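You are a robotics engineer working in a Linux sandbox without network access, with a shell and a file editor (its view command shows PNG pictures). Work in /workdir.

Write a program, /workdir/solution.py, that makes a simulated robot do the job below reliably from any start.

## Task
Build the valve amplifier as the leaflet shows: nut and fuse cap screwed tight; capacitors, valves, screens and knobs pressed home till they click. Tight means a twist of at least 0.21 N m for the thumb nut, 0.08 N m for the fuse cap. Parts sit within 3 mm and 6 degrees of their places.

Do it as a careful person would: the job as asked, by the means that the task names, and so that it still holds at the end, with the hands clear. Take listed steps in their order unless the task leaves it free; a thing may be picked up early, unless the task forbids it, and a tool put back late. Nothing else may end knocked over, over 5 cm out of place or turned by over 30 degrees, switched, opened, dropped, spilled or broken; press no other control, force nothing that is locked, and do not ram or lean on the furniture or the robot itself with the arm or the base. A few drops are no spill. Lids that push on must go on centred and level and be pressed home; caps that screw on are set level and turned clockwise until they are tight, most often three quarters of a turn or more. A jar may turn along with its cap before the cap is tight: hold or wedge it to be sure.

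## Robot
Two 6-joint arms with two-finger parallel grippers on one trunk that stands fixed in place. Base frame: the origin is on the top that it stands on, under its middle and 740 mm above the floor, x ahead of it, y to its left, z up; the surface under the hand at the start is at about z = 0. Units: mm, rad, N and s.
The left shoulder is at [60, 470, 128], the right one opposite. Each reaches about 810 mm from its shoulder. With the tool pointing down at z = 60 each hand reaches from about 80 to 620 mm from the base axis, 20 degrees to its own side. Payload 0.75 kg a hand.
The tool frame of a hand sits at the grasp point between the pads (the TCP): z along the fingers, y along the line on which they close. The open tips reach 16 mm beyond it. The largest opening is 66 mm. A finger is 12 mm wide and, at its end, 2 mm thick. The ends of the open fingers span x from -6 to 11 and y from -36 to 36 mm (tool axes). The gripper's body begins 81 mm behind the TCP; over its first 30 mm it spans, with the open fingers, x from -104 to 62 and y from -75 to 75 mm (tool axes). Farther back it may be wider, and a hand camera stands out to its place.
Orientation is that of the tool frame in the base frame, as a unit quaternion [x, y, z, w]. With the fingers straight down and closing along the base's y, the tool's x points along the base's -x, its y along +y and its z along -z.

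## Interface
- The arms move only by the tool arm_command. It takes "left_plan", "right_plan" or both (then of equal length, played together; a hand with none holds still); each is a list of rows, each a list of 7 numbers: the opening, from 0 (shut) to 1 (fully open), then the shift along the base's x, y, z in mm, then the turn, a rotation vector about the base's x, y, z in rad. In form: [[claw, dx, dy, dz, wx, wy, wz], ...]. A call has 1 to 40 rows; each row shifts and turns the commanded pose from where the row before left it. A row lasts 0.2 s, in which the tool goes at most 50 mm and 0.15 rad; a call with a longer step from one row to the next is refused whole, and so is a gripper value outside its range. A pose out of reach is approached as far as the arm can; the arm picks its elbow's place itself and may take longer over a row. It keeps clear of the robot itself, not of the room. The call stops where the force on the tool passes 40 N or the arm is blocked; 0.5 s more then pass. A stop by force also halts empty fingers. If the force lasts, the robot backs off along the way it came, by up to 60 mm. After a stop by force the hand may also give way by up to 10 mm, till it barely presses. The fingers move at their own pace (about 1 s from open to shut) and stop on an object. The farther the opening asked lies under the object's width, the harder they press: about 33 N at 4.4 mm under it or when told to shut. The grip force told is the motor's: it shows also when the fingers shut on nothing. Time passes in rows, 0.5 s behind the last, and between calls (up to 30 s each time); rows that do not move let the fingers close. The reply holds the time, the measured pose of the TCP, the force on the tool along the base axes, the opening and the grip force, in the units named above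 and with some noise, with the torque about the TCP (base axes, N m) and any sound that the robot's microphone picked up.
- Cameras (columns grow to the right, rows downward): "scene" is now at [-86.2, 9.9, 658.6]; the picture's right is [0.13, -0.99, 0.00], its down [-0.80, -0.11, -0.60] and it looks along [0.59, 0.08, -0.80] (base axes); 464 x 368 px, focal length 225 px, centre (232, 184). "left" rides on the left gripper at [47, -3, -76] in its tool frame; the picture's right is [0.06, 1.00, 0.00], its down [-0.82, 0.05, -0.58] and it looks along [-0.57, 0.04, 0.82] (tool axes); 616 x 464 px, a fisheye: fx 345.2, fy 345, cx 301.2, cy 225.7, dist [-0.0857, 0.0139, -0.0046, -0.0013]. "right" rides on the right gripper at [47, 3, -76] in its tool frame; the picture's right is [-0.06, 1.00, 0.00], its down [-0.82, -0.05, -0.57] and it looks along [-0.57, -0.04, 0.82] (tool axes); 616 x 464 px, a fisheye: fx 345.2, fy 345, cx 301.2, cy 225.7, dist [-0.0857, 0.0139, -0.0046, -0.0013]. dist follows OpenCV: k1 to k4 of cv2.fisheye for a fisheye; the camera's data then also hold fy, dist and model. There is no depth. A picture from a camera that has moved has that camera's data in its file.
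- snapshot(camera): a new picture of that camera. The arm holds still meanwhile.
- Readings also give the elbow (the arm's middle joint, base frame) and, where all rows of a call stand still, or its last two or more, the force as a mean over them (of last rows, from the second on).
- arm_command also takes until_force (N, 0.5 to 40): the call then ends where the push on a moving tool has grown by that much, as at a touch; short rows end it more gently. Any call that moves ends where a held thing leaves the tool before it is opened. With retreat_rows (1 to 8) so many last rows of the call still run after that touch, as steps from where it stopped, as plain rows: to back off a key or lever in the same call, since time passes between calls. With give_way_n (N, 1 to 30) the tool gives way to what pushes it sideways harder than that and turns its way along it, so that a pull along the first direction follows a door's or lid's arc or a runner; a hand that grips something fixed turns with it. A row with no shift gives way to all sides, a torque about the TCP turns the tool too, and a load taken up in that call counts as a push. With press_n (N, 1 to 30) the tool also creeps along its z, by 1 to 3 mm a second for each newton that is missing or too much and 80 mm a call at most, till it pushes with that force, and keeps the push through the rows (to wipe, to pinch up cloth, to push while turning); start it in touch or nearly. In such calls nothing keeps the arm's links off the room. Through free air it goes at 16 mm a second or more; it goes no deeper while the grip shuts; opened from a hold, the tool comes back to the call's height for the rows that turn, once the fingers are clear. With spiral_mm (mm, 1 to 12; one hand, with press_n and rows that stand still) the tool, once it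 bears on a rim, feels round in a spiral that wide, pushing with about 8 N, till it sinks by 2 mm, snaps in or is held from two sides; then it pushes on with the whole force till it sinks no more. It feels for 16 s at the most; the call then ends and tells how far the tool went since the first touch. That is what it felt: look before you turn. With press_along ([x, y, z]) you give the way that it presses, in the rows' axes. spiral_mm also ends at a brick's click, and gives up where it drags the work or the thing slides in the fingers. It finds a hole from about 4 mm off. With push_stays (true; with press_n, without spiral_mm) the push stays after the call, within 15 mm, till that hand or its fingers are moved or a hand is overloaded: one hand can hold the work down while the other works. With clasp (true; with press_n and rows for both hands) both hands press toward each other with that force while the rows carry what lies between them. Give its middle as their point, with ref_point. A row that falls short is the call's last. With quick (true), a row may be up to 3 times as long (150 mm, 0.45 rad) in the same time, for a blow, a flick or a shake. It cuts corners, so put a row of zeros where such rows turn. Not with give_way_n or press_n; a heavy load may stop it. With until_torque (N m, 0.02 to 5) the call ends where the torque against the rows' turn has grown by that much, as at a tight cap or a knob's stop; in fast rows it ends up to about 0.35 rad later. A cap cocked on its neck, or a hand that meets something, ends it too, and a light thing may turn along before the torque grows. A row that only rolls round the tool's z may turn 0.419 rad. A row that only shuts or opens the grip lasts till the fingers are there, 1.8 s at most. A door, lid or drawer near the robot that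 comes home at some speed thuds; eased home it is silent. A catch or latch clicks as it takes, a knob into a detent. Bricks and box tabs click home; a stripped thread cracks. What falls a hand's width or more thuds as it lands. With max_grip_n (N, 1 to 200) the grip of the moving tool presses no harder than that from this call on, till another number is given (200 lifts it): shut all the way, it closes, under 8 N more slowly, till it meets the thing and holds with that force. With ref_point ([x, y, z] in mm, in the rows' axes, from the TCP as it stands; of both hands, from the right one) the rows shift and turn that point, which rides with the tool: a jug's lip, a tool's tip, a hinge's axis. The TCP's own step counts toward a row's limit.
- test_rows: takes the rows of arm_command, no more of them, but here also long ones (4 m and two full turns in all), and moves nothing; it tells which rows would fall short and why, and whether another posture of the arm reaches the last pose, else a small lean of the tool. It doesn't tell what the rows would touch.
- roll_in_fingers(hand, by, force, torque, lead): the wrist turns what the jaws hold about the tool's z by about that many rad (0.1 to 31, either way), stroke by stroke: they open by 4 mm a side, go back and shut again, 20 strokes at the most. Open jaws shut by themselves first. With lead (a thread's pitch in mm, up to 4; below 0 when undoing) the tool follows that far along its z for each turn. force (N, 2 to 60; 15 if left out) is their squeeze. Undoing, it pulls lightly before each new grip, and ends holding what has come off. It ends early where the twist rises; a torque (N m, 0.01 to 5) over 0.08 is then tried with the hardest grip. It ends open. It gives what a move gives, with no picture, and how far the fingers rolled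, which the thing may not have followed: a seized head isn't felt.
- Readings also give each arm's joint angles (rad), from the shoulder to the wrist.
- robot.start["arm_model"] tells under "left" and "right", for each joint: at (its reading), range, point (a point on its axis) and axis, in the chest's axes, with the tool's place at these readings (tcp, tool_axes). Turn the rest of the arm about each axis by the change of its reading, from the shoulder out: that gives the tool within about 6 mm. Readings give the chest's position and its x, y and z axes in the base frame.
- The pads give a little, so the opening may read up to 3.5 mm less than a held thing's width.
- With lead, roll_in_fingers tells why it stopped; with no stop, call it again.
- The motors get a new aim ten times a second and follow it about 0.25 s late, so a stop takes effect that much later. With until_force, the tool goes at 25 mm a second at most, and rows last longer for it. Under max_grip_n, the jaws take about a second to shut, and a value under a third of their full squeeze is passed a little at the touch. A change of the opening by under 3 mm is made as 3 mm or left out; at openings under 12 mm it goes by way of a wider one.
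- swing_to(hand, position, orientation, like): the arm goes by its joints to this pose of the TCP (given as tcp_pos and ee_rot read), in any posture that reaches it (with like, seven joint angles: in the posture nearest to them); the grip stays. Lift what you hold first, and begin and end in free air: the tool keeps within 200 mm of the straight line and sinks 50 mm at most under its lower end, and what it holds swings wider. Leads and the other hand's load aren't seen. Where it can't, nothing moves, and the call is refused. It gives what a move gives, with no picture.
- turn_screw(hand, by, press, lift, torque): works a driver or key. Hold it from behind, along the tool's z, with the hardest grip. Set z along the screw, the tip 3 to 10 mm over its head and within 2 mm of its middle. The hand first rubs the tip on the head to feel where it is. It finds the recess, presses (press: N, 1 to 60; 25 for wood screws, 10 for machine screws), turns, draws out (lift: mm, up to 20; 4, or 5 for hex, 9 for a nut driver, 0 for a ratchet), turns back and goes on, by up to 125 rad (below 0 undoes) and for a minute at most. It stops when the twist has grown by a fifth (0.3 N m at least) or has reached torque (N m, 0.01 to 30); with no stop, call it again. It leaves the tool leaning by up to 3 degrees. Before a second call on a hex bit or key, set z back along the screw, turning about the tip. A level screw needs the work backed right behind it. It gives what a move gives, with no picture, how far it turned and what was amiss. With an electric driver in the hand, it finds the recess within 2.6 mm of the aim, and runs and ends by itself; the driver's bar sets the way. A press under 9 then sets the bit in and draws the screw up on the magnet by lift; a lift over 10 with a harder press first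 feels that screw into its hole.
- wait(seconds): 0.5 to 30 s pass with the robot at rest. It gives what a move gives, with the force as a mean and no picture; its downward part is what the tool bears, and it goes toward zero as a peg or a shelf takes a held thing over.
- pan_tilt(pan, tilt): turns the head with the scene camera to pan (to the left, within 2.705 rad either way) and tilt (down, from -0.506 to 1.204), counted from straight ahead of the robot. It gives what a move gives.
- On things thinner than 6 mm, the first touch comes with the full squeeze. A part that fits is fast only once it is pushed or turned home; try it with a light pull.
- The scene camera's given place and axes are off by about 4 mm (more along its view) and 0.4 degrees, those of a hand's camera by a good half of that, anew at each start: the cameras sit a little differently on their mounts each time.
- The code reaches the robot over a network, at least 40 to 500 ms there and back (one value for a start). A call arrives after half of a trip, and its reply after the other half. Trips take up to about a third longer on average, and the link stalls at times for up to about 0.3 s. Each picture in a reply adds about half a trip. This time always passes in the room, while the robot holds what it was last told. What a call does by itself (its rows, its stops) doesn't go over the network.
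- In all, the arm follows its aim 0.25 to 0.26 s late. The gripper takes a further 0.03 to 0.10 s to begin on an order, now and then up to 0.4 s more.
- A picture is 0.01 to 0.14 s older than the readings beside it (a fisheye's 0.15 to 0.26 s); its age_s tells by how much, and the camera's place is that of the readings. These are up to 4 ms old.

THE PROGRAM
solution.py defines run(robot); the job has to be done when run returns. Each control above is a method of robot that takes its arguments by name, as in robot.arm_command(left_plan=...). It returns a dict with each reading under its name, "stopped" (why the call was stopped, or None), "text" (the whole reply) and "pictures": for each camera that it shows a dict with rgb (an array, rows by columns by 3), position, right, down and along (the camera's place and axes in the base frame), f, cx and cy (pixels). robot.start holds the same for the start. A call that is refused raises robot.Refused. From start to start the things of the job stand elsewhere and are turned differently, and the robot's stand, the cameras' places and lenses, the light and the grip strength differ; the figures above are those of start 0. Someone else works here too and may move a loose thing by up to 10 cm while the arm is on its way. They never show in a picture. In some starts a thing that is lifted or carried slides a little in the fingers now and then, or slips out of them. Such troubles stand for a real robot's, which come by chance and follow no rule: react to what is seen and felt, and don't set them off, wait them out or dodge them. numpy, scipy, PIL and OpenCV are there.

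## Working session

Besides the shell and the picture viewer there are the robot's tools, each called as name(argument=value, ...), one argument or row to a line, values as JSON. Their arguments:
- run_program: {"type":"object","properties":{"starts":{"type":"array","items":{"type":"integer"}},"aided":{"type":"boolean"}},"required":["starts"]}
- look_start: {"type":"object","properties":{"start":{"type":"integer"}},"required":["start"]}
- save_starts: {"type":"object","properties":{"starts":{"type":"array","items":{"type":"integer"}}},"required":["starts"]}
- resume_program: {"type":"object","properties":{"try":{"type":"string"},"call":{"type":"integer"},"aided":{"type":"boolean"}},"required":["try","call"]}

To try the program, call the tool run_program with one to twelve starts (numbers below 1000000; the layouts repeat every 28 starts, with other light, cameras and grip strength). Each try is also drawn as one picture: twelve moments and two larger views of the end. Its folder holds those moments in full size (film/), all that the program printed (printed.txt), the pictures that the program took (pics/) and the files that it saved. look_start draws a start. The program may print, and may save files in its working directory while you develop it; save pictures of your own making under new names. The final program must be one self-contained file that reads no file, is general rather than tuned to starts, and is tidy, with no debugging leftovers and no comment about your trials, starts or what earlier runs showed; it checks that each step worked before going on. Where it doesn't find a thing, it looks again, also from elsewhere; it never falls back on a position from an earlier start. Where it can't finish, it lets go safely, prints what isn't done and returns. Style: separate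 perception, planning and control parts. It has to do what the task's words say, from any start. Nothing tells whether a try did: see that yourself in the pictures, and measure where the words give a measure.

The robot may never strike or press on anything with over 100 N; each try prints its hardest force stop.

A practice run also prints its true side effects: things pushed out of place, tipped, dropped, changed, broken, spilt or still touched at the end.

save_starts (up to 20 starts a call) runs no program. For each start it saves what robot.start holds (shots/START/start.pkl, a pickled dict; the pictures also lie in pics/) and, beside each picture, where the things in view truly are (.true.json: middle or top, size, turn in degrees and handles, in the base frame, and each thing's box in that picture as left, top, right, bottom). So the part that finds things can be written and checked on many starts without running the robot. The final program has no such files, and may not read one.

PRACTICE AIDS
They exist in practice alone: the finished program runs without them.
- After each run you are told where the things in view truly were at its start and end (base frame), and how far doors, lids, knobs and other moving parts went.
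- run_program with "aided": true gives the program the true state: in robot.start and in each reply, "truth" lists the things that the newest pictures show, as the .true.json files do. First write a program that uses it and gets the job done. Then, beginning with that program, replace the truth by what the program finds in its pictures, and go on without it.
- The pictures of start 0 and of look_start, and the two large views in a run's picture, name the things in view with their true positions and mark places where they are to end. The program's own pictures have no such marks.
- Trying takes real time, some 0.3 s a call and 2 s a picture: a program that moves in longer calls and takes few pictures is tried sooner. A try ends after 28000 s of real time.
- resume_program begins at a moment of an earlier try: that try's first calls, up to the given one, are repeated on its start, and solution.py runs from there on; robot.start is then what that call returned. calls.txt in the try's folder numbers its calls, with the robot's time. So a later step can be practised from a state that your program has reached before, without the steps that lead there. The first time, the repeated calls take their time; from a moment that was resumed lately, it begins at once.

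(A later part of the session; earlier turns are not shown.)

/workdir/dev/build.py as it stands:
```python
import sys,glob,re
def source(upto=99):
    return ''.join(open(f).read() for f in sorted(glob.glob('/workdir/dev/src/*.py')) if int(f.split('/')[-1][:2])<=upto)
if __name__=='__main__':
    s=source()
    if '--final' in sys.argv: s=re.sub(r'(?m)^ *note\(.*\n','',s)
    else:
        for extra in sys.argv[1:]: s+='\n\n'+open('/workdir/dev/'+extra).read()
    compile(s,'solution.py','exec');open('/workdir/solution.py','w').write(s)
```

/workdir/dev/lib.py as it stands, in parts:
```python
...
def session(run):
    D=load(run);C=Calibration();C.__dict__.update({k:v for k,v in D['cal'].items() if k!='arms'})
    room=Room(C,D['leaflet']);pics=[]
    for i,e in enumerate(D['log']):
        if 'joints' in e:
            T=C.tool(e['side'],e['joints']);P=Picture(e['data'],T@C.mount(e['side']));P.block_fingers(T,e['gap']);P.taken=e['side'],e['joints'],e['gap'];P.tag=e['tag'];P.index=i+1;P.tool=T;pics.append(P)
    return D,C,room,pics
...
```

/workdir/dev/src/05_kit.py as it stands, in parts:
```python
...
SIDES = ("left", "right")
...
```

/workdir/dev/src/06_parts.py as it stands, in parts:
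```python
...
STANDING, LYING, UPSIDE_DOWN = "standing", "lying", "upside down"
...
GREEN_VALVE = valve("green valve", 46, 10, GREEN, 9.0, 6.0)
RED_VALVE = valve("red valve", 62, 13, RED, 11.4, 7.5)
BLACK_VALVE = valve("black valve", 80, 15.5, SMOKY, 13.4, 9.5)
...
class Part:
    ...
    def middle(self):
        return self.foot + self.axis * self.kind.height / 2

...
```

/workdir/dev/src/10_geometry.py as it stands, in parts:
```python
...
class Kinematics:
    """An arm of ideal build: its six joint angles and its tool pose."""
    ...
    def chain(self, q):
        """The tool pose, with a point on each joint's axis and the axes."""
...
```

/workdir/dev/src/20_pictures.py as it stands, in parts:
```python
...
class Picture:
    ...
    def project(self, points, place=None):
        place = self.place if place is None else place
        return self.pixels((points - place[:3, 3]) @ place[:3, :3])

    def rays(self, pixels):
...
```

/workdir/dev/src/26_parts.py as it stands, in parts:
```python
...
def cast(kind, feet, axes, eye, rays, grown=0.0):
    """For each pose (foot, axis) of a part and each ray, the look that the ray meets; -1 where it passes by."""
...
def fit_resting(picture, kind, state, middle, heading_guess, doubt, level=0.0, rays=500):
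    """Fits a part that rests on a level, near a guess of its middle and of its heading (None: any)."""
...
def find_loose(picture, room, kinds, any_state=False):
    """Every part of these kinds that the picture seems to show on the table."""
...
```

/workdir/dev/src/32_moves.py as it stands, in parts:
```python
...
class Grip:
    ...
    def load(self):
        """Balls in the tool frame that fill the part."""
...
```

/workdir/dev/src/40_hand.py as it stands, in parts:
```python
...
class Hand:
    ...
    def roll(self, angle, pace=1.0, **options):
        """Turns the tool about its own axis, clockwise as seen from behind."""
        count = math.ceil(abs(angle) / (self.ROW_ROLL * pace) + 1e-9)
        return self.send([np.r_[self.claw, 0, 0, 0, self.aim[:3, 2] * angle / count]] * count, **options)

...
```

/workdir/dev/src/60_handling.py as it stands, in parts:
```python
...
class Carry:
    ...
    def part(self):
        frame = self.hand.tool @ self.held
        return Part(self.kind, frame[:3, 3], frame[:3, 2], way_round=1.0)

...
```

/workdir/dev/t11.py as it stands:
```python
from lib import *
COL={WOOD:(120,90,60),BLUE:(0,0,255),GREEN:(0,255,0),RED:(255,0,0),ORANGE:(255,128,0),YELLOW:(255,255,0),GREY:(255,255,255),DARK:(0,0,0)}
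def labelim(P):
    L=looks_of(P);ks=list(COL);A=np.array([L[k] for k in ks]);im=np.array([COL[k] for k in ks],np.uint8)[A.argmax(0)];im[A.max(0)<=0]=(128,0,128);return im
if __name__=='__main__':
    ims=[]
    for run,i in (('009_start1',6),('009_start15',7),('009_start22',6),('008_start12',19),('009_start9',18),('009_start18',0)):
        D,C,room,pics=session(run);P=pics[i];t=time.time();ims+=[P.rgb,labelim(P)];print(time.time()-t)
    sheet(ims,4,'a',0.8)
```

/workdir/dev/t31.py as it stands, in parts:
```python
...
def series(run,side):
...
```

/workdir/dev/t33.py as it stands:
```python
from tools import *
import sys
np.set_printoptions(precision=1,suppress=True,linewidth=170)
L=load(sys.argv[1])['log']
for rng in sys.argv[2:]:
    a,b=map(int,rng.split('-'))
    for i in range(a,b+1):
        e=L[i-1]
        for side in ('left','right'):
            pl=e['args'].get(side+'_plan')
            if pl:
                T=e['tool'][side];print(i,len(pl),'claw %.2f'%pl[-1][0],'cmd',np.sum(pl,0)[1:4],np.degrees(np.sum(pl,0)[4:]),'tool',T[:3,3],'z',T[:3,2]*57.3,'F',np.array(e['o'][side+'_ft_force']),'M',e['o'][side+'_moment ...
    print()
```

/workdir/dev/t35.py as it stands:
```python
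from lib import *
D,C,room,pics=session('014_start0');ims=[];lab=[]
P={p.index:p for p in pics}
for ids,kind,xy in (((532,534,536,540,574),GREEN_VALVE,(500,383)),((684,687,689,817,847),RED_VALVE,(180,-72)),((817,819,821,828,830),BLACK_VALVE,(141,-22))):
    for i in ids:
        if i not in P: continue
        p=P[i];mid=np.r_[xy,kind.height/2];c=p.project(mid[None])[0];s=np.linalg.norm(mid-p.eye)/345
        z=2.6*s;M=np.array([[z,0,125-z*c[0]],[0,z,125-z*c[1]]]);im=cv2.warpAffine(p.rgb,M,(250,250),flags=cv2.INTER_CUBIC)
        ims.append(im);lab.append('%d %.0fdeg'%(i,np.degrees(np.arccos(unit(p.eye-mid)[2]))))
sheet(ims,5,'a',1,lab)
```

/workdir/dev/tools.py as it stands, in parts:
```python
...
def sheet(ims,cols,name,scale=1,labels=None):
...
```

```bash
cd /workdir; grep -l roll_in dev/*.py runs/*/solution.py; grep -h roll_in runs/*/calls.txt | head; cat dev/e4.py | head -80
```

```text
dev/e3.py
dev/t31.py
runs/011_start0/solution.py
runs/011_start23/solution.py
143 402.4 s roll_in_fingers
144 481.4 s roll_in_fingers
145 483.5 s roll_in_fingers
219 670.4 s roll_in_fingers
220 742.4 s roll_in_fingers
221 810.3 s roll_in_fingers
170 465.4 s roll_in_fingers
171 513.2 s roll_in_fingers
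def run(robot):
    rig=Rig(robot);h=rig.hands['left'];rnd=np.random.default_rng(1);res=[]
    try:
        for h2 in rig.hands.values(): h2.USE=1;h2.move(h2.parking)
        for n in range(12):
            while 1:
                T=pose(hand_turn(math.pi+rnd.uniform(-1.5,1.5),rnd.choice([0,0,0,-0.8,0.6])),[rnd.uniform(150,400),rnd.uniform(0,480),200])
                if h.arm.ease(T)>0 and h.arm.ease(shifted(T,UP*60))>0: break
            for use in (0,1):
                h.USE=use;h.move(shifted(T,UP*120+[0,20,0]),shifted(T,UP*70+[15,0,0]),rest=3);row=[]
                for dz,rest in ((30,2),(25,2),(20,2),(4,2),(0,2),(0,2)):
                    G=shifted(T,UP*dz);h.correct(G,0.3,rest);m=step_between(h.tool,G);row.append([np.hypot(*m[:2]),m[2],np.degrees(np.linalg.norm(m[3:]))])
                res.append(row)
        res=np.array(res)
        for use in (0,1):
            for k,nm in enumerate(('lat','z','deg')): note(use,nm,'rms',np.sqrt((res[use::2,:,k]**2).mean(0)),'max',np.abs(res[use::2,:,k]).max(0))
        h.move(h.parking)
    except Exception: print(traceback.format_exc())
    save(rig)
```

```bash
cd /workdir/dev; python3 t35.py 2>&1 | tail -3; python3 - <<'E'
import json
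for c in ['scene']:
    d=json.load(open('/workdir/shots/0/pics/000_scene.true.json'))
    print(d.keys())
    for t in d['things'][:40]: print({k:v for k,v in t.items() if k!='box'})
E
```

```text
dict_keys(['time_s', 'things'])
{'name': 'amplifier chassis', 'centre': [348.0, 50.0, 46.0], 'size': [320.0, 200.0, 92.0], 'yaw': -90.0, 'tilt': 0, 'foot_top_z': [0.0, 92.0]}
{'name': 'ring transformer', 'centre': [306.0, 281.0, 15.0], 'size': [58.0, 58.0, 30.0], 'yaw': -163.0, 'tilt': 0, 'foot_top_z': [0.0, 30.0]}
{'name': 'clamp disc', 'centre': [333.0, 503.0, 6.0], 'size': [48.0, 48.0, 11.0], 'yaw': -27.0, 'tilt': 0, 'foot_top_z': [0.0, 11.0]}
{'name': 'fuse', 'centre': [368.0, -166.0, 20.0], 'size': [6.0, 6.0, 32.0], 'yaw': -111.0, 'tilt': 0, 'foot_top_z': [4.0, 36.0]}
{'name': 'thumb nut', 'centre': [416.0, -222.0, 7.0], 'size': [28.0, 28.0, 14.0], 'yaw': 70.0, 'tilt': 0, 'foot_top_z': [0.0, 14.0]}
{'name': 'blue capacitor', 'centre': [147.0, 90.0, 15.0], 'size': [30.0, 30.0, 46.0], 'yaw': -35.0, 'tilt': 90, 'foot_top_z': [0.0, 30.0]}
{'name': 'blue capacitor', 'centre': [451.0, -152.0, 15.0], 'size': [30.0, 30.0, 46.0], 'yaw': 165.0, 'tilt': 90, 'foot_top_z': [0.0, 30.0]}
{'name': 'red rectifier valve', 'centre': [221.0, -144.0, 13.0], 'size': [26.0, 26.0, 62.0], 'yaw': 112.0, 'tilt': 90, 'foot_top_z': [0.0, 26.0]}
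{'name': 'large black valve', 'centre': [598.0, 454.0, 16.0], 'size': [31.0, 31.0, 80.0], 'yaw': 178.0, 'tilt': 90, 'foot_top_z': [0.0, 31.0]}
{'name': 'large black valve', 'centre': [409.0, 277.0, 16.0], 'size': [31.0, 31.0, 80.0], 'yaw': 124.0, 'tilt': 90, 'foot_top_z': [0.0, 31.0]}
{'name': 'small green valve', 'centre': [514.0, 365.0, 10.0], 'size': [20.0, 20.0, 46.0], 'yaw': -3.0, 'tilt': 88, 'foot_top_z': [-1.0, 20.0]}
{'name': 'valve screen', 'centre': [107.0, -8.0, 15.0], 'size': [29.0, 29.0, 52.0], 'yaw': 62.0, 'tilt': 90, 'foot_top_z': [0.0, 29.0]}
{'name': 'small green valve', 'centre': [358.0, -254.0, 10.0], 'size': [20.0, 20.0, 46.0], 'yaw': -146.0, 'tilt': 88, 'foot_top_z': [-1.0, 20.0]}
{'name': 'valve screen', 'centre': [171.0, 355.0, 15.0], 'size': [29.0, 29.0, 52.0], 'yaw': -126.0, 'tilt': 90, 'foot_top_z': [0.0, 29.0]}
{'name': 'small green valve', 'centre': [223.0, 435.0, 10.0], 'size': [20.0, 20.0, 46.0], 'yaw': 142.0, 'tilt': 88, 'foot_top_z': [-1.0, 20.0]}
{'name': 'valve screen', 'centre': [537.0, -204.0, 15.0], 'size': [29.0, 29.0, 52.0], 'yaw': 108.0, 'tilt': 90, 'foot_top_z': [0.0, 29.0]}
```

```bash
cd /workdir; cat dev/t31.py; grep -n -B12 -A8 roll_in dev/e3.py | cut -c1-220; cd dev; python3 - <<'E'
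from tools import *
for run in ('011_start0','011_start23'):
    L=load(run)['log']
    for i,e in enumerate(L):
        if 'roll' in str(e.get('kind')):
            t=e.get('text') or e['o'].get('text')
            print(run,i,e.get('args'),[l for l in str(t).split('\n') if not any(k in l for k in ('_tcp','_ee_','elbow','chest','head pan','joint ang','truth'))])
E
```

```text
from lib import *
def fine(arm,o,side):
    q=np.array(o[side+'_joint angles'])[[0,1,3,4,5,6]]
    T,p,a=arm.chain(q);Jp=np.cross(a,T[:3,3]-p).T
    return q+Jp.T@np.linalg.solve(Jp@Jp.T+np.eye(3)*(0.1/0.0006)**2,o[side+'_tcp_pos']-T[:3,3])
def series(run,side):
    D=load(run);L=D['log'];arm=Kinematics(side)
    st=pickle.load(open('/workdir/shots/%d/start.pkl'%int(run.split('start')[1]),'rb'))
    q=fine(arm,st,side);aim=arm.forward(q);out=[]
    for i,e in enumerate(L):
        if 't' not in e['o']: continue
        pl=e['args'].get(side+'_plan',[]);cs=[]
        for r in pl: aim=nudged(aim,np.array(r[1:]));cs.append(arm.solve(aim))
        qn=fine(arm,e['o'],side)
        bad=e['o']['stopped'] or 'out of reach' in e['text'] or 'press_n' in e['args'] or e['kind']=='roll_in_fingers'
        if bad and (pl or e['args'].get('hand')==side): aim=arm.forward(np.array(e['o'][side+'_joint angles'])[[0,1,3,4,5,6]])
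        elif pl:
            rest=0
            for r in pl[::-1]:
                if np.abs(r[1:]).max()>0: break
                rest+=1
            out.append((i+1,q,np.array(cs),qn,rest,arm.weight_torques(*arm.chain(qn))))
        q=qn
    return out
if __name__=='__main__':
  for run in ['011_start0','011_start23','009_start1','009_start15','009_start22','009_start9']:
    for side in SIDES:
        S=series(run,side);txt=''
        for j in range(6):
            A=[];b=[]
            for i,q,cs,qn,rest,tau in S:
                if rest<1 or np.isnan(cs).any(): continue
                c=np.r_[q[j],cs[:,j]];k=len(c)-1
                while k>0 and abs(c[k]-c[-1])<0.04: k-=1
                if abs(c[k]-c[-1])<0.04: continue
                A.append([np.sign(c[-1]-c[k]),tau[j],1]);b.append(np.degrees(c[-1]-qn[j]))
            A=np.array(A);b=np.array(b);x=np.linalg.solve(A.T@A+np.diag([.01,.1,1]),A.T@b)
            txt+=' | f%.2f g%.2f b%.2f r%.2f'%(*x,np.std(b-A@x))
        print(run[4:],side[0],len(b),txt)
49-    TAG[0]='hover '+seat.name;P=hand.look()
50-    blocked=P.behind([r for p in rig.room.parts+[held_part(hand,seat.kind,H)] for r in p.cylinders()])
51-    c0=inverse(C.chassis)@P.place;c,I,f=track_chassis(P,c0,blocked,['BOLT']*(seat.kind is not TRANSFORMER),(8,5,3,2),np.array([2.]*3+[.008]*3))
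52-    local=P.place@inverse(c) if f>0.5 else C.chassis
53-    note('track',float(f),'seat shift',seat.frame(local,seat.entry)[:3,3]-seat.frame(C.chassis,seat.entry)[:3,3],'tilt',np.degrees(step_between(C.chassis,local)[3:]))
54-    G=goal(local,seat.entry+3);hand.correct(G,0.25,1);n=len(LOG);ok=hand.settle(G,(0.6,2));note('entry',ok,len(LOG)-n,step_between(hand.tool,G)[:3],np.degrees(step_between(hand.tool,G)[3:]))
55-    where=lambda:carry(inverse(seat.frame(local,0)),(hand.tool@H)[:3,3])
56-    hand.look()
57-    force={SLIDE:10,PRESS:25,SCREW:8}[seat.way]
58-    hand.send(hand.still(10),press_n=force,spiral_mm=4,press_along=[float(v) for v in hand.read_pose[:3,:3]@hand.tool[:3,:3].T@-UP]);note('pressed',where(),'home',seat.home,hand.force,hand.gap)
59-    if seat.way==SCREW:
60-        for k in range(3):
61:            r=rig.call('roll_in_fingers',hand=hand.side,by=12.0,force=20,torque=seat.torque*1.3,lead=1.0);hand.aim=hand.read_pose;hand.claw=hand.gap/MAX_GAP;note('rolled',where(),hand.gap,hand.joints)
62-            if 'twist' in r['text'] or 'tight' in r['text']: break
63-    elif where()[2]>seat.home+3:
64-        hand.send(hand.still(15),press_n=force+5,spiral_mm=4);note('pressed again',where(),hand.force,hand.gap)
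65-    hand.open_to(move.leave.opening);hand.correct(shifted(hand.tool,UP*50),0.4,3);TAG[0]='after '+seat.name;hand.look()
66-    rig.room.parts.append(Part(seat.kind,seat.frame(C.chassis,seat.home)[:3,3],UP));done.append(rig.room.parts[-1])
67-def run(robot):
68-    rig=Rig(robot);scout=Scout(rig);done=[]
69-    try:
011_start0 142 {'hand': 'left', 'by': 12.0, 'force': 20, 'torque': 0.273, 'lead': 1.0} ['t: 402.4', 'left_ft_force: [-3.8, 4.0, -0.9]', 'left_mean force: [-3.63, 3.83, -0.37]', 'left_moment: [0.04, -0.07, -0.03]', 'left_finger_gap: 65.8', 'left_grasp_force: 0.1', 'right_ft_force: [-1.0, -0.2, 0.5]', 'right_mean force: [0.06, 0.27, -0.01]', 'right_moment: [0.01, 0.0, 0.01]', 'right_finger_gap: 51.8', 'right_grasp_force: 0.1', 'fingers rolled: 11.03', 'strokes: 6']
011_start0 143 {'hand': 'left', 'by': 12.0, 'force': 20, 'torque': 0.273, 'lead': 1.0} ['t: 481.4', 'left_ft_force: [0.5, 1.7, -0.4]', 'left_mean force: [-0.65, 2.28, -0.26]', 'left_moment: [-0.16, -0.12, 0.01]', 'left_finger_gap: 0.0', 'left_grasp_force: 26.1', 'right_ft_force: [-0.4, 0.4, 0.3]', 'right_mean force: [-0.12, 0.11, -0.14]', 'right_moment: [0.01, 0.0, 0.0]', 'right_finger_gap: 51.8', 'right_grasp_force: 0.1', 'fingers rolled: 5.655', 'strokes: 3', 'stopped: the grip shut on nothing']
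011_start0 144 {'hand': 'left', 'by': 12.0, 'force': 20, 'torque': 0.273, 'lead': 1.0} ['t: 483.5', 'left_ft_force: [-1.3, 1.8, -0.2]', 'left_mean force: [-0.18, 2.1, -0.56]', 'left_moment: [-0.14, -0.14, 0.0]', 'left_finger_gap: 0.0', 'left_grasp_force: 26.3', 'right_ft_force: [0.6, 1.1, 0.4]', 'right_mean force: [-0.06, 0.16, -0.16]', 'right_moment: [0.0, 0.03, -0.02]', 'right_finger_gap: 51.8', 'right_grasp_force: 0.0', 'fingers rolled: 0.0', 'strokes: 0', 'stopped: the jaws are shut, and hold nothing']
011_start0 218 {'hand': 'right', 'by': 12.0, 'force': 20, 'torque': 0.10400000000000001, 'lead': 1.0} ['t: 670.4', 'left_ft_force: [-0.4, 0.4, 0.6]', 'left_mean force: [-0.09, -0.13, -0.15]', 'left_moment: [-0.01, 0.04, 0.01]', 'left_finger_gap: 46.2', 'left_grasp_force: 0.0', 'right_ft_force: [1.8, 0.9, 0.8]', 'right_mean force: [1.92, 2.1, 0.61]', 'right_moment: [-0.12, 0.04, 0.0]', 'right_finger_gap: 65.9', 'right_grasp_force: 0.1', 'fingers rolled: 4.189', 'strokes: 7']
011_start0 219 {'hand': 'right', 'by': 12.0, 'force': 20, 'torque': 0.10400000000000001, 'lead': 1.0} ['t: 742.4', 'left_ft_force: [0.3, 0.5, -0.9]', 'left_mean force: [0.09, 0.0, 0.06]', 'left_moment: [-0.02, 0.02, -0.01]', 'left_finger_gap: 46.2', 'left_grasp_force: 0.1', 'right_ft_force: [0.3, 1.6, 0.8]', 'right_mean force: [-0.32, -0.51, -0.54]', 'right_moment: [-0.13, 0.21, -0.02]', 'right_finger_gap: 65.8', 'right_grasp_force: 0.1', 'fingers rolled: 6.283', 'strokes: 5']
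011_start0 220 {'hand': 'right', 'by': 12.0, 'force': 20, 'torque': 0.10400000000000001, 'lead': 1.0} ['t: 810.3', 'left_ft_force: [0.3, 0.1, -1.1]', 'left_mean force: [0.15, -0.21, -0.05]', 'left_moment: [0.02, 0.02, 0.01]', 'left_finger_gap: 46.2', 'left_grasp_force: 0.0', 'right_ft_force: [-1.9, -0.8, -0.3]', 'right_mean force: [-0.41, -0.9, -0.85]', 'right_moment: [0.07, -0.09, -0.02]', 'right_finger_gap: 34.6', 'right_grasp_force: 0.0', 'fingers rolled: 7.4', 'strokes: 7']
011_start23 169 {'hand': 'left', 'by': 12.0, 'force': 20, 'torque': 0.10400000000000001, 'lead': 1.0} ['t: 465.4', 'left_ft_force: [0.2, -3.2, 1.2]', 'left_mean force: [0.25, -2.7, 1.78]', 'left_moment: [0.21, -0.01, -0.01]', 'left_finger_gap: 65.7', 'left_grasp_force: 0.0', 'right_ft_force: [-0.6, -0.4, 0.9]', 'right_mean force: [0.04, -0.1, 0.25]', 'right_moment: [-0.01, 0.01, 0.01]', 'right_finger_gap: 22.5', 'right_grasp_force: 0.1', 'fingers rolled: 11.38', 'strokes: 5']
011_start23 170 {'hand': 'left', 'by': 12.0, 'force': 20, 'torque': 0.10400000000000001, 'lead': 1.0} ['t: 513.2', 'left_ft_force: [0.3, -1.3, 1.1]', 'left_mean force: [0.37, -1.49, 0.75]', 'left_moment: [0.17, -0.02, -0.07]', 'left_finger_gap: 34.8', 'left_grasp_force: 0.0', 'right_ft_force: [0.7, -0.2, -0.1]', 'right_mean force: [-0.24, 0.07, -0.03]', 'right_moment: [0.0, 0.02, 0.0]', 'right_finger_gap: 22.5', 'right_grasp_force: 0.2', 'fingers rolled: 8.412', 'strokes: 5', 'stopped: the twist at the wrist rose to the torque asked for']
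```

View /workdir/v/a.png

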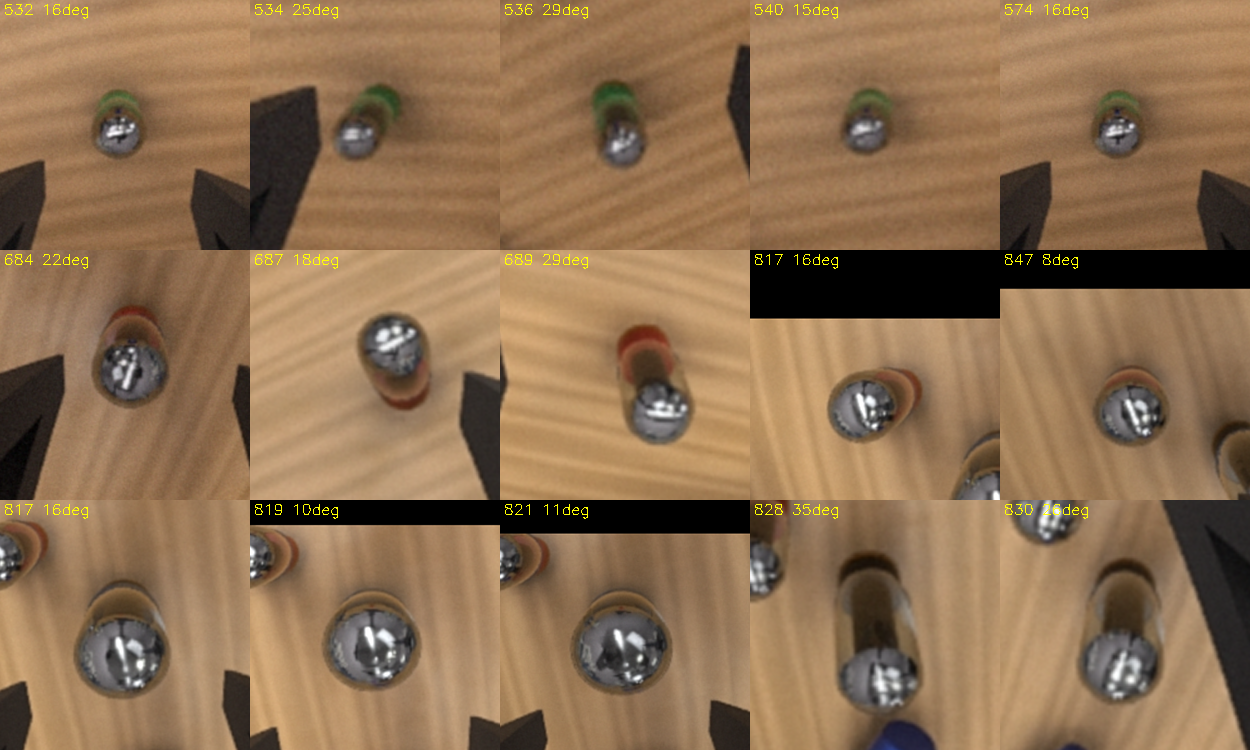

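```bash
cd /workdir/dev; cat t22.py | head -30; cat > t36.py <<'E'
from lib import *
D,C,room,pics=session('014_start0');ims=[];lab=[]
P={p.index:p for p in pics}
def show(p,part,z=2.6):
    mid=part.middle;c=p.project(mid[None])[0];s=np.linalg.norm(mid-p.eye)/345;z*=s
    M=np.array([[z,0,125-z*c[0]],[0,z,125-z*c[1]]]);im=cv2.warpAffine(p.rgb,M,(250,250),flags=cv2.INTER_CUBIC)
    u,v=np.meshgrid(np.arange(250.),np.arange(250.));px=np.c_[(u.ravel()-125)/z+c[0],(v.ravel()-125)/z+c[1]]
    met=cast(part.kind,part.foot[None],part.axis[None],p.eye,p.rays(px))[0].reshape(250,250)
    e=(met!=np.roll(met,1,0))|(met!=np.roll(met,1,1));im[e]=(0,255,255);return im
for ids,kind,xy in (((532,534,536,540,574),GREEN_VALVE,(500,383)),((684,687,689,817,847),RED_VALVE,(180,-72)),((817,819,821,828,830),BLACK_VALVE,(141,-22))):
    for i in ids:
        p=P[i];f=fit_resting(p,kind,STANDING,np.r_[xy,0.],0.0,8,0,2000);g=fit_resting(p,kind,UPSIDE_DOWN,np.r_[xy,0.],0.0,8,0,2000)
        print(kind.name,i,f.foot,'%.2f %.2f'%(f.fit,g.fit),[ (x.kind.name,x.state,round(x.fit,2)) for x in find_loose(p,room,[kind],True) if np.linalg.norm(x.middle[:2]-xy)<30])
        ims.append(show(p,f));lab.append('%d %.2f'%(i,f.fit))
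sheet(ims,5,'a',1,lab)
E
OMP_NUM_THREADS=1 python3 t36.py
```

```text
from lib import *
from t11 import labelim
KINDS={k.name:k for k in KIT}
def outline(P,f,im,M,out):
    ys,xs=np.mgrid[:out,:out];px=np.stack([xs*M[0,0]+M[0,2],ys*M[1,1]+M[1,2]],-1)
    met=cast(f.kind,f.foot[None],f.axis[None],P.eye,P.rays(px.reshape(-1,2)))[0].reshape(out,out)
    e=(met!=np.roll(met,1,0))|(met!=np.roll(met,1,1));im=im.copy();im[e]=(0,255,255);return im
def show(P,f,size=45,out=160):
    c=f.middle;d=np.linalg.norm(P.eye-c);px=P.project(c);r=size*P.focal[0]/d
    M=np.array([[2*r/out,0,px[0]-r],[0,2*r/out,px[1]-r]])
    w=[cv2.warpAffine(im,M,(out,out),flags=cv2.WARP_INVERSE_MAP|cv2.INTER_LINEAR) for im in (P.rgb,labelim(P))]
    return [w[0],outline(P,f,w[1],M,out)]
if __name__=='__main__':
  ims=[];labs=[]
  for run,name in (('009_start27','black valve'),('009_start22','yellow knob'),('009_start23','blue knob'),('009_start22','ring transformer'),('009_start7','red valve'),('008_start12','valve screen')):
    D,C,room,pics=session(run);st=pickle.load(open(f'stock_{run}.pkl','rb'))
    n,foot,axis,fit,way=[x for x in st if x[0]==name][-1];f=Part(KINDS[n],foot,axis)
    for P in sorted([P for P in pics if P.sees(f.middle[None])[0]],key=lambda P:np.linalg.norm(P.eye-f.middle))[:4]:
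        g=fit_resting(P,f.kind,f.state,f.middle,f.heading,6);ims+=show(P,g);labs+=['%s %.2f %.2f'%(run[9:],g.fit,g.view),'']
    while len(ims)%8: ims.append(ims[0]*0);labs.append('')
  sheet(ims,8,'a',1,labs)
green valve 532 [498.27 380.2    0.  ] 0.33 -0.66 [('green valve', 'standing', 0.41)]
green valve 534 [498.95 379.58   0.  ] 0.46 -0.51 [('green valve', 'lying', 0.33), ('green valve', 'standing', 0.45)]
green valve 536 [499.15 380.49   0.  ] 0.56 -0.47 [('green valve', 'lying', 0.17), ('green valve', 'standing', 0.61)]
green valve 540 [498.89 379.5    0.  ] 0.24 -0.60 [('green valve', 'standing', 0.34)]
green valve 574 [497.85 379.82   0.  ] 0.30 -0.68 [('green valve', 'standing', 0.46)]
red valve 684 [179.67 -60.22   0.  ] 0.49 -0.45 [('red valve', 'standing', 0.68)]
red valve 687 [181.15 -61.47   0.  ] 0.35 -0.48 [('red valve', 'standing', 0.41)]
red valve 689 [181.4  -60.88   0.  ] 0.70 -0.51 [('red valve', 'standing', 0.78)]
red valve 817 [180.62 -61.7    0.  ] 0.67 -0.51 [('red valve', 'standing', 0.77)]
red valve 847 [180.39 -61.37   0.  ] 0.62 -0.95 [('red valve', 'standing', 0.65)]
black valve 817 [142.21 -21.64   0.  ] 0.82 0.33 [('black valve', 'upside down', 0.27), ('black valve', 'upside down', 0.38), ('black valve', 'upside down', 0.31), ('black valve', 'upside down', 0.31), ('black valve', 'standing', 0.87)]
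black valve 819 [142.32 -21.47   0.  ] 0.79 0.43 [('black valve', 'upside down', 0.43)]
black valve 821 [142.87 -21.2    0.  ] 0.81 0.40 [('black valve', 'upside down', 0.49)]
black valve 828 [141.77 -21.19   0.  ] 0.90 0.22 [('black valve', 'lying', 0.15), ('black valve', 'lying', 0.35), ('black valve', 'upside down', 0.22), ('black valve', 'standing', 0.85)]
black valve 830 [141.86 -21.25   0.  ] 0.81 0.24 [('black valve', 'upside down', 0.31), ('black valve', 'standing', 0.87)]
```

View /workdir/v/a.png

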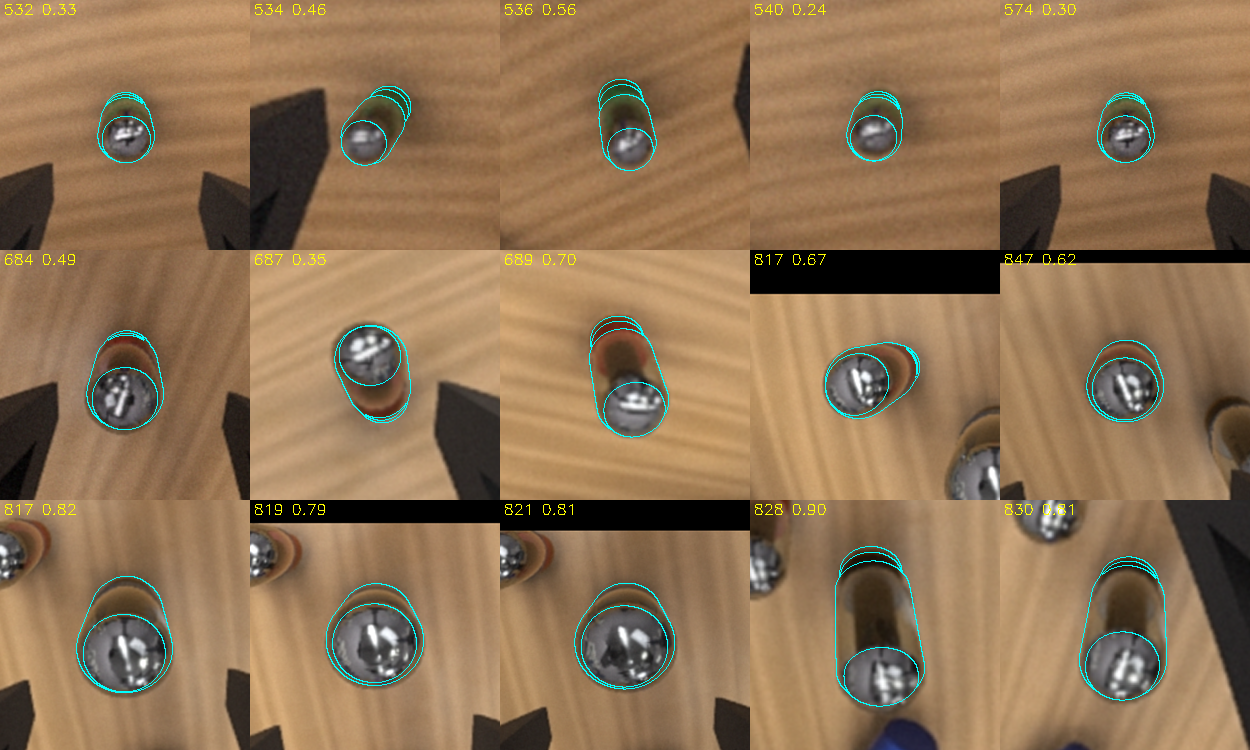

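```bash
cd /workdir/runs; ls 011_start0
```

```text
[51 119s] ===== transformer
[64 165s] entry True 0 [ 0.1 -0.4 -1.8] [ 0.  -0.1  0.1]
[66 186s]     arm_command  the left tool went since the first touch: [-0.9, 0.7, -0.6]
[66 186s] pressed [ 0.1 -0.3 38.9] home 40.00 [ 16.5 -15.5   3.4] 57.30
[69 189s] ===== clamp disc
[93 217s] entry False 7 [-0.9  1.1  0. ] [ 0.2  0.2 -0.1]
[95 236s]     arm_command  the left tool went since the first touch: [-1.1, 1.7, 0.2]
[95 236s] pressed [ 1.5  1.8 69.3] home 70.00 [ 15.9 -16.5   6.4] 20.80
[98 239s] ===== thumb nut
[140 294s] entry True 6 [ 0.4 -0.2  0.8] [-0.2 -0.1  0. ]
[142 311s]     arm_command  the left tool went since the first touch: [0.4, -1.1, -6.4]
[142 311s] pressed [ 1.2  0.6 87.5] home 81.00 [-18.4  12.9  10.9] 26.20
[143 402s]     roll_in_fingers  fingers rolled: 11.03 | strokes: 6
[143 402s] rolled [-1.2  4.9 70.6] 65.80 [ 0.7  0.5  1.4 -0.   1.3 -2.6]
[144 481s]     roll_in_fingers the grip shut on nothing fingers rolled: 5.655 | strokes: 3 | stopped: the grip shut on nothing
[144 481s] rolled [-16.7  27.4  66.7] 0.00 [ 0.7  0.5  1.4 -0.1  1.3 -1.9]
[145 484s]     roll_in_fingers the jaws are shut, and hold nothing fingers rolled: 0.0 | strokes: 0 | stopped: the jaws are shut, and hold nothing
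[145 484s] rolled [-16.7  27.4  66.7] 0.00 [ 0.7  0.5  1.4 -0.1  1.3 -1.9]
[148 487s] ===== fuse
[173 518s] entry True 5 [-0.1 -0.1  1.4] [ 0.  -0.2 -0.1]
[175 525s]     arm_command stopped in row 10 (right hand): it sank and bears again, or is held from two sides; the commanded pose is now the measured one the right tool went since the first 
[175 525s] pressed [ 1.  -1.8 48.3] home 42.00 [-1.3 -1.5  1.5] 5.00
[176 534s]     arm_command stopped in row 15 (right hand): it sank and bears again, or is held from two sides; the commanded pose is now the measured one the right tool went since the first 
[176 534s] pressed again [-0.1 -1.3 38.1] [5.8 7.8 5.4] 5.10
[179 538s] ===== fuse cap
[216 589s] entry True 7 [-0.4  0.4  1.5] [ 0.2 -0.1  0.1]
[218 604s]     arm_command stopped in row 10 (right hand): it sank and bears again, or is held from two sides; the commanded pose is now the measured one the right tool went since the first 
[218 604s] pressed [ 1.2  0.  53.9] home 50.00 [5.2 6.6 5.7] 21.10
[219 670s]     roll_in_fingers  fingers rolled: 4.189 | strokes: 7
[219 670s] rolled [-0.   0.7 54.1] 65.90 [0.8 0.7 1.1 0.  1.4 2.7]
[220 742s]     roll_in_fingers  fingers rolled: 6.283 | strokes: 5
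[220 742s] rolled [ 1.1  0.4 47.8] 65.80 [0.8 0.7 1.1 0.  1.4 2.6]
[221 810s]     roll_in_fingers  fingers rolled: 7.4 | strokes: 7
[221 810s] rolled [ 2.4 -0.2 43.2] 34.60 [0.8 0.7 1.1 0.  1.4 2.7]
[224 813s] ===== C1
[49 132s] ===== transformer
[72 197s] entry True 4 [ 0.  -0.5 -1.3] [ 0.1 -0.  -0.3]
[74 219s]     arm_command  the left tool went since the first touch: [0.0, -0.6, -2.2]
[74 219s] pressed [-0.8 -0.4 37.8] home 40.00 [ 3.3 -8.8 10.1] 57.40
[77 222s] ===== clamp disc
[96 251s] entry True 5 [ 0.3 -0.3  0.9] [-0.1 -0.   0.1]
[98 271s]     arm_command  the left tool went since the first touch: [-0.5, -1.0, 0.0]
[98 271s] pressed [-2.3  0.4 70. ] home 70.00 [-1.  18.1 12.2] 20.60
[101 274s] ===== thumb nut
[118 301s] ===== fuse
[134 324s] entry True 0 [ 0.1 -0.5 -1.3] [-0.1  0.2  0.2]
[136 328s] pressed [ 0.9  0.7 41.1] home 42.00 [-0.6 -4.7  1.2] 5.50
[139 331s] ===== fuse cap
[167 370s] entry True 4 [ 0.  -0.2  1. ] [-0.2  0.2  0.2]
[169 386s] pressed [-1.9  0.  55.3] home 50.00 [-0.9 -1.1  2.7] 21.40
[170 465s]     roll_in_fingers  fingers rolled: 11.38 | strokes: 5
[170 465s] rolled [-1.1 -2.7 49.2] 65.70 [ 1.4 -0.   2.1 -0.   1.  -2.9]
[171 513s]     roll_in_fingers the twist at the wrist rose to the torque asked for fingers rolled: 8.412 | strokes: 5 | stopped: the twist at the wrist rose to the torque asked for
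[171 513s] rolled [-0.2 -0.4 46.6] 34.80 [ 1.4 -0.   2.2 -0.   1.  -1.5]
[174 516s] ===== C1
calls.txt
film
film.png
log.pkl
notes.txt
pics
printed.txt
solution.py
```

```bash
cd /workdir/dev; cat > t37.py <<'E'
from t31 import *
for run in ['014_start0','011_start0','011_start23']:
  L=load(run)['log']
  for side in SIDES:
    arm=Kinematics(side);S=series(run,side);X=[];Y=[];G=[]
    for i,q,cs,qn,rest,tau in S:
        if np.isnan(cs).any(): continue
        o=L[i-1]['o'];T,p,a=arm.chain(qn)
        J=np.r_[np.cross(a,T[:3,3]-p).T/1000,a.T]
        w=np.r_[o[side+'_ft_force'],o[side+'_moment']]
        X.append(cs[-1]-qn);Y.append(-J.T@w);G.append(tau)
    X,Y,G=map(np.array,(X,Y,G));txt=''
    for j in range(6):
        ok=np.abs(X[:,j])<0.06
        for _ in range(3):
            A=np.c_[X[:,j],G[:,j],np.ones(len(X))];x=np.linalg.lstsq(A[ok],Y[ok,j],rcond=1e-6)[0];r=Y[:,j]-A@x;ok=np.abs(r)<3*r[ok].std()
        txt+=' | K%.0f g%.2f b%.2f r%.2f/%.2f'%(*x,r[ok].std(),Y[ok,j].std())
    print(run,side[0],len(X),txt)
E
OMP_NUM_THREADS=1 python3 t37.py
```

```text
014_start0 l 322  | K8 g0.00 b-0.05 r0.33/0.34 | K20 g-0.06 b0.45 r0.84/0.91 | K33 g-1.61 b4.46 r1.73/1.85 | K1 g-0.33 b0.01 r0.16/0.17 | K-1 g-0.69 b-0.03 r1.20/1.20 | K0 g0.00 b-0.00 r0.03/0.03
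014_start0 r 291  | K6 g0.00 b0.02 r0.32/0.32 | K13 g-0.02 b0.25 r1.05/1.09 | K13 g-0.32 b0.95 r1.86/1.88 | K1 g-0.34 b-0.00 r0.14/0.15 | K1 g0.11 b0.16 r1.41/1.41 | K0 g0.00 b0.00 r0.03/0.03
011_start0 l 91  | K1 g0.00 b-0.01 r0.30/0.30 | K33 g-0.17 b1.01 r1.11/1.27 | K37 g-1.13 b3.91 r1.74/1.97 | K1 g-0.23 b0.01 r0.15/0.15 | K-7 g0.95 b-0.06 r1.07/1.07 | K0 g-0.00 b-0.00 r0.03/0.03
011_start0 r 73  | K-3 g0.00 b0.09 r0.31/0.31 | K38 g-0.03 b0.25 r0.97/1.17 | K85 g-2.57 b7.77 r1.14/1.52 | K-2 g0.42 b0.02 r0.12/0.13 | K-28 g-4.17 b0.08 r0.97/1.05 | K-0 g0.00 b0.01 r0.03/0.03
011_start23 l 84  | K-3 g0.00 b-0.13 r0.36/0.37 | K15 g-0.10 b0.44 r0.97/1.08 | K15 g-1.05 b3.43 r1.92/1.99 | K1 g-0.20 b-0.02 r0.12/0.12 | K-19 g0.49 b0.33 r1.45/1.56 | K0 g0.00 b0.00 r0.03/0.03
011_start23 r 47  | K1 g0.00 b0.02 r0.32/0.32 | K21 g-0.02 b0.01 r1.29/1.34 | K21 g-0.22 b0.72 r2.13/2.19 | K-1 g-0.29 b-0.07 r0.15/0.16 | K-2 g-1.13 b-0.14 r1.65/1.66 | K-1 g0.00 b0.01 r0.03/0.03
```

```bash
cd /workdir/dev; cat > t37.py <<'E'
from t31 import *
for run in ['014_start0','011_start0','011_start23']:
  L=load(run)['log']
  for side in SIDES:
    arm=Kinematics(side);S=series(run,side)
    for mode in ('pinv','full','wrist'):
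      A=[];b=[]
      for i,q,cs,qn,rest,tau in S:
        if np.isnan(cs).any() or np.abs(cs[-1]-qn).max()>0.05: continue
        o=L[i-1]['o'];T,p,a=arm.chain(qn)
        J=np.r_[np.cross(a,T[:3,3]-p).T/1000,a.T]
        if mode=='pinv': M=np.linalg.pinv(J[:3].T)
        elif mode=='full': M=np.linalg.pinv(J.T)[:3]
        else: M=np.linalg.pinv((J*np.array([1,1,1,.1,.1,.1])[:,None]).T)[:3]
        A.append(np.c_[-M*(cs[-1]-qn),M*tau,M][:,[0,1,2,3,4,7,8,12,13,14,15,16]]);b.append(o[side+'_ft_force'])
      A,b=np.concatenate(A),np.concatenate(b);ok=np.ones(len(b),bool)
      for _ in range(5):
        x=np.linalg.lstsq(A[ok],b[ok],rcond=1e-6)[0];r=b-A@x;ok=np.abs(r)<2.5*r[ok].std()
      print(run,side[0],mode,len(b)//3,x,'r %.2f/%.2f'%(r[ok].std(),b[ok].std()))
E
OMP_NUM_THREADS=1 python3 t37.py; python3 t33.py 014_start0 60-70 120-130 503-511 | cut -c1-260
```

```text
014_start0 l pinv 295 [11.61 55.97 95.74  8.23 47.53 -0.13  1.86  0.04  0.78 -5.5   0.09  0.26] r 2.75/3.46
014_start0 l full 295 [ 11.35  52.45  28.3  -21.89 -24.12  -0.13   1.29  -0.03   0.59  -3.44   0.09   0.39] r 2.56/3.48
014_start0 l wrist 295 [ 11.35  52.45  28.3  -21.89 -24.12  -0.13   1.29  -0.03   0.59  -3.44   0.09   0.39] r 2.56/3.48
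014_start0 r pinv 244 [ 16.42  48.28 116.18  38.8  117.29  -0.2    1.37   0.03   1.02  -3.46   0.12  -1.05] r 2.61/3.37
014_start0 r full 244 [  9.34  51.44  23.51  19.21 -14.96  -0.06   0.57   0.09   0.56  -1.07   0.3    0.62] r 2.76/3.87
014_start0 r wrist 244 [  9.34  51.44  23.51  19.21 -14.96  -0.06   0.57   0.09   0.56  -1.07   0.3    0.62] r 2.76/3.87
011_start0 l pinv 91 [ 9.35 57.04 61.76 27.31 35.48 -0.04  0.2  -0.56 -0.07 -1.21  1.35 -1.41] r 2.45/3.13
011_start0 l full 91 [ 0.17 71.11  8.67 -1.97 33.7  -0.23  0.73  0.04  2.2  -1.64  0.03  0.19] r 2.12/3.13
011_start0 l wrist 91 [ 0.17 71.11  8.67 -1.97 33.7  -0.23  0.73  0.04  2.2  -1.64  0.03  0.19] r 2.12/3.13
011_start0 r pinv 73 [ -4.04  58.49 123.1  -40.13   9.13  -0.06   4.04  -0.32  -0.12 -11.33   0.66  -1.13] r 2.22/3.36
011_start0 r full 73 [  0.77  43.87  36.78   7.8  -13.16  -0.07   1.43  -0.07   0.35  -4.4    0.12  -0.14] r 2.42/3.45
011_start0 r wrist 73 [  0.77  43.87  36.78   7.8  -13.16  -0.07   1.43  -0.07   0.35  -4.4    0.12  -0.14] r 2.42/3.45
011_start23 l pinv 63 [27.36 47.8  37.98 34.79 36.57  0.12  1.56 -0.92 -2.53 -3.16  0.87 -2.73] r 2.76/3.11
011_start23 l full 63 [  -2.38   57.11  -11.97 -199.35   -4.     -0.27   -0.45   -0.1     1.52    1.97    2.73    0.38] r 2.72/3.53
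011_start23 l wrist 63 [  -2.38   57.11  -11.97 -199.35   -4.     -0.27   -0.45   -0.1     1.52    1.97    2.73    0.38] r 2.72/3.53
011_start23 r pinv 44 [ 15.68  81.48  80.13  11.15  65.6   -0.41   2.82  -1.32   5.01 -10.07   2.08   3.33] r 2.78/4.64
011_start23 r full 44 [  1.74  50.35  -1.11 -23.2   -3.34  -0.28  -0.13  -0.06   1.53   0.45  -0.83  -0.01] r 2.93/4.61
011_start23 r wrist 44 [  1.74  50.35  -1.11 -23.2   -3.34  -0.28  -0.13  -0.06   1.53   0.45  -0.83  -0.01] r 2.93/4.61
61 3 claw 0.00 cmd [ 6.3 -4.  49.8] [-0.8 -1.4  0.3] tool [306.8 277.1  60.3] z [ -0.1   0.3 -57.3] F [ 0.2 -0.6 -9.3] M [-0.12, -0.15, 0.01] gap 57.4 {}
62 7 claw 0.00 cmd [  95.  -120.2   82.8] [ 0.3  1.2 -5.9] tool [408.9 157.2 144.5] z [ -1.1  -0.4 -57.3] F [-7.1  5.8 -5.9] M [-0.08, -0.21, -0.01] gap 57.4 {}
63 5 claw 0.00 cmd [ -2.   -0.7 -22. ] [ 0.7 -1.1 -0.2] tool [406.  154.  125.5] z [  0.3   0.2 -57.3] F [ 1.2 -1.6 -0.4] M [0.09, 0.16, 0.0] gap 57.4 {}
65 3 claw 0.00 cmd [ 3.1  1.  -7.9] [-0.4  0.6  0.2] tool [408.3 154.6 117.9] z [ -0.2  -0.  -57.3] F [ 1.1 -1.8  0. ] M [0.18, 0.09, 0.02] gap 57.4 {}
66 3 claw 0.00 cmd [-1.1 -2.3  0.3] [ 0.3 -0.5 -0.7] tool [407.5 153.9 116.3] z [ -0.1   0.  -57.3] F [ 0.9 -1.6 -1.6] M [0.11, 0.15, 0.04] gap 57.4 {}
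67 28 claw 0.00 cmd [0. 0. 0.] [0. 0. 0.] tool [407.9 154.   64.8] z [  0.2  -0.2 -57.3] F [-0.2  0.7  0.9] M [0.1, 0.16, 0.02] gap 57.4 {'press_n': 6}
68 2 claw 1.00 cmd [0. 0. 0.] [0. 0. 0.] tool [409.  154.8  64.5] z [  0.5   0.1 -57.3] F [-1.5  2.3  1.8] M [0.03, 0.13, 0.0] gap 65.9 {}
69 4 claw 1.00 cmd [ 2.2 -1.6 57.1] [-0.5 -0.7  0.3] tool [409.9 154.1 107. ] z [ -0.3   0.7 -57.3] F [ 0.9 -0.5 -4.2] M [-0.09, -0.16, -0.01] gap 65.9 {}
70 2 claw 1.00 cmd [0. 0. 0.] [0. 0. 0.] tool [410.  154.2 107.7] z [ -0.2   0.7 -57.3] F [ 0.2 -1.3 -4.1] M [-0.07, -0.21, -0.01] gap 65.9 {}

120 3 claw 0.00 cmd [ 0.8 -3.1 44.6] [-0.5 -0.1  0.2] tool [178.8 -62.5  53. ] z [  0.2   0.7 -57.3] F [-0.4 -1.3 -5.5] M [-0.16, -0.05, -0.02] gap 26.9 {}
121 10 claw 0.00 cmd [231.3 226.4  65.6] [ 2.   1.1 30.3] tool [408.3 158.9 130.5] z [ -1.1   1.1 -57.3] F [ 7.5 -6.5  1. ] M [0.1, 0.17, -0.05] gap 26.9 {}
122 4 claw 0.00 cmd [-5.2 -4.5 -6.2] [-1.3 -1.2  0. ] tool [403.2 155.2 122.7] z [ -0.2   0.1 -57.3] F [ 8.2 -7.4  0.2] M [0.16, 0.06, -0.04] gap 26.9 {}
124 4 claw 0.00 cmd [  3.9   3.7 -18.6] [0.9 0.8 0.3] tool [404.7 157.2 116.3] z [ -0.1  -0.1 -57.3] F [ 1.1 -1.7  2.6] M [0.1, 0.17, 0.02] gap 26.9 {}
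125 3 claw 0.00 cmd [ 1.3 -2.5 -1.4] [-0.  -0.1  0. ] tool [405.4 156.9 111.8] z [ -0.3   0.2 -57.3] F [-1.9  2.6 -0.5] M [0.09, 0.16, 0.02] gap 26.9 {}
126 13 claw 0.00 cmd [0. 0. 0.] [0. 0. 0.] tool [407.5 154.6 108.4] z [  0.4  -0.4 -57.3] F [ 0.4 -1.5  9.2] M [0.14, 0.25, 0.02] gap 26.9 {'press_n': 6}
127 5 claw 0.00 cmd [0. 0. 0.] [0. 0. 0.] tool [409.9 151.4 104.2] z [  0.4  -0.4 -57.3] F [-0.2  1.1 -0.3] M [-0.1, -0.18, -0.03] gap 26.6 {'press_n': 10, 'spiral_mm': 4}
128 3 claw 0.00 cmd [0. 0. 0.] [  2.3   0.9 -51.5] tool [406.4 148.5 104.3] z [ -0.4  -0.9 -57.3] F [-1.2 -1.9  9.1] M [0.25, 0.2, 0.04] gap 26.6 {'until_torque': 0.26, 'press_n': 3}
129 3 claw 0.00 cmd [0. 0. 0.] [  1.6   0.4 -51.5] tool [402.2 146.  104.7] z [ -1.4  -1.4 -57.3] F [-6.6  2.5  4.1] M [0.23, 0.1, 0.02] gap 26.6 {'until_torque': 0.26, 'press_n': 3}
130 3 claw 0.00 cmd [0. 0. 0.] [  0.7  -0.1 -51.6] tool [401.  147.2 104. ] z [ -2.3  -1.7 -57.2] F [-11.    5.7   6. ] M [0.05, -0.1, 0.13] gap 26.7 {'until_torque': 0.26, 'press_n': 3}

503 3 claw 0.00 cmd [ -1.1   1.1 -12. ] [ 0.   0.2 -0.1] tool [409.5  67.   87. ] z [ -0.    0.  -57.3] F [ 6.8 -7.2  7.1] M [0.22, 0.11, 0.02] gap 28.3 {}
504 3 claw 0.00 cmd [ 1.4 -3.   5.9] [-0.3 -0.2  0.6] tool [410.2  64.9  93.8] z [  0.   -0.5 -57.3] F [-8.3 10.8 -3.2] M [-0.11, -0.15, -0.04] gap 28.3 {}
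505 3 claw 0.00 cmd [-1.   2.9 -9. ] [ 1.   0.1 -0.3] tool [410.3  65.7  89.5] z [  0.4   0.2 -57.3] F [ 0.6 -1.5  2.1] M [0.12, 0.12, -0.02] gap 28.3 {}
506 12 claw 0.00 cmd [0. 0. 0.] [0. 0. 0.] tool [410.3  65.9  86.9] z [  0.5   0.2 -57.3] F [ 0.  -0.2 10.4] M [0.23, 0.31, 0.01] gap 28.3 {'press_n': 6}
507 5 claw 0.00 cmd [0. 0. 0.] [0. 0. 0.] tool [410.   64.5  86.7] z [  1.1  -0.7 -57.3] F [ 8.8 -9.1 13.4] M [0.23, 0.21, -0.01] gap 28.3 {'press_n': 10, 'spiral_mm': 4}
508 15 claw 0.00 cmd [0. 0. 0.] [0. 0. 0.] tool [410.9  63.7  82.7] z [  2.2  -1.8 -57.2] F [-2.7  1.9 26.7] M [0.21, 0.39, 0.1] gap 28.3 {'press_n': 26}
509 5 claw 0.00 cmd [0. 0. 0.] [0. 0. 0.] tool [403.3  68.6  78.6] z [  1.2  -0.5 -57.3] F [-5.9  5.8  6.2] M [-0.21, -0.12, 0.01] gap 28.3 {'press_n': 28, 'spiral_mm': 3}
510 2 claw 0.70 cmd [0. 0. 0.] [0. 0. 0.] tool [404.2  71.2  72.5] z [  0.8   0.1 -57.3] F [-1.1  1.6  1.1] M [0.1, 0.1, 0.0] gap 46.2 {}
511 4 claw 0.70 cmd [ 1.6 -1.6 64.3] [-0.6 -0.6  0.3] tool [404.1  71.  120.7] z [ -0.3   1.1 -57.3] F [-1.3 -0.1 -4.1] M [-0.1, -0.1, -0.03] gap 46.2 {}
```

```bash
cd /workdir/dev; python3 - <<'E'
from tools import *
L=load('014_start0')['log']
ids=[i for i,e in enumerate(L) if e['tag'].split(' ')[0] in('gripped','track')]
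print([(i+1,L[i]['tag']) for i in ids])
sheet([L[i]['data']['rgb'][40:340,150:450] for i in ids[:24]],6,'a',0.8,[str(i+1)+' '+L[i]['tag'] for i in ids[:24]])
E
```

```text
[(60, 'gripped transformer'), (64, 'track transformer'), (80, 'gripped clamp disc'), (84, 'track clamp disc'), (100, 'gripped thumb nut'), (119, 'gripped thumb nut'), (123, 'track thumb nut'), (289, 'gripped fuse'), (293, 'track fuse'), (311, 'gripped fuse cap'), (328, 'gripped fuse cap'), (332, 'track fuse cap'), (481, 'gripped C1'), (498, 'gripped C1'), (502, 'track C1'), (523, 'gripped V2'), (619, 'gripped screen V2'), (636, 'gripped screen V2'), (651, 'gripped screen V2'), (655, 'track screen V2'), (674, 'gripped V1'), (807, 'gripped V5'), (868, 'gripped GAIN'), (872, 'track GAIN')]
```

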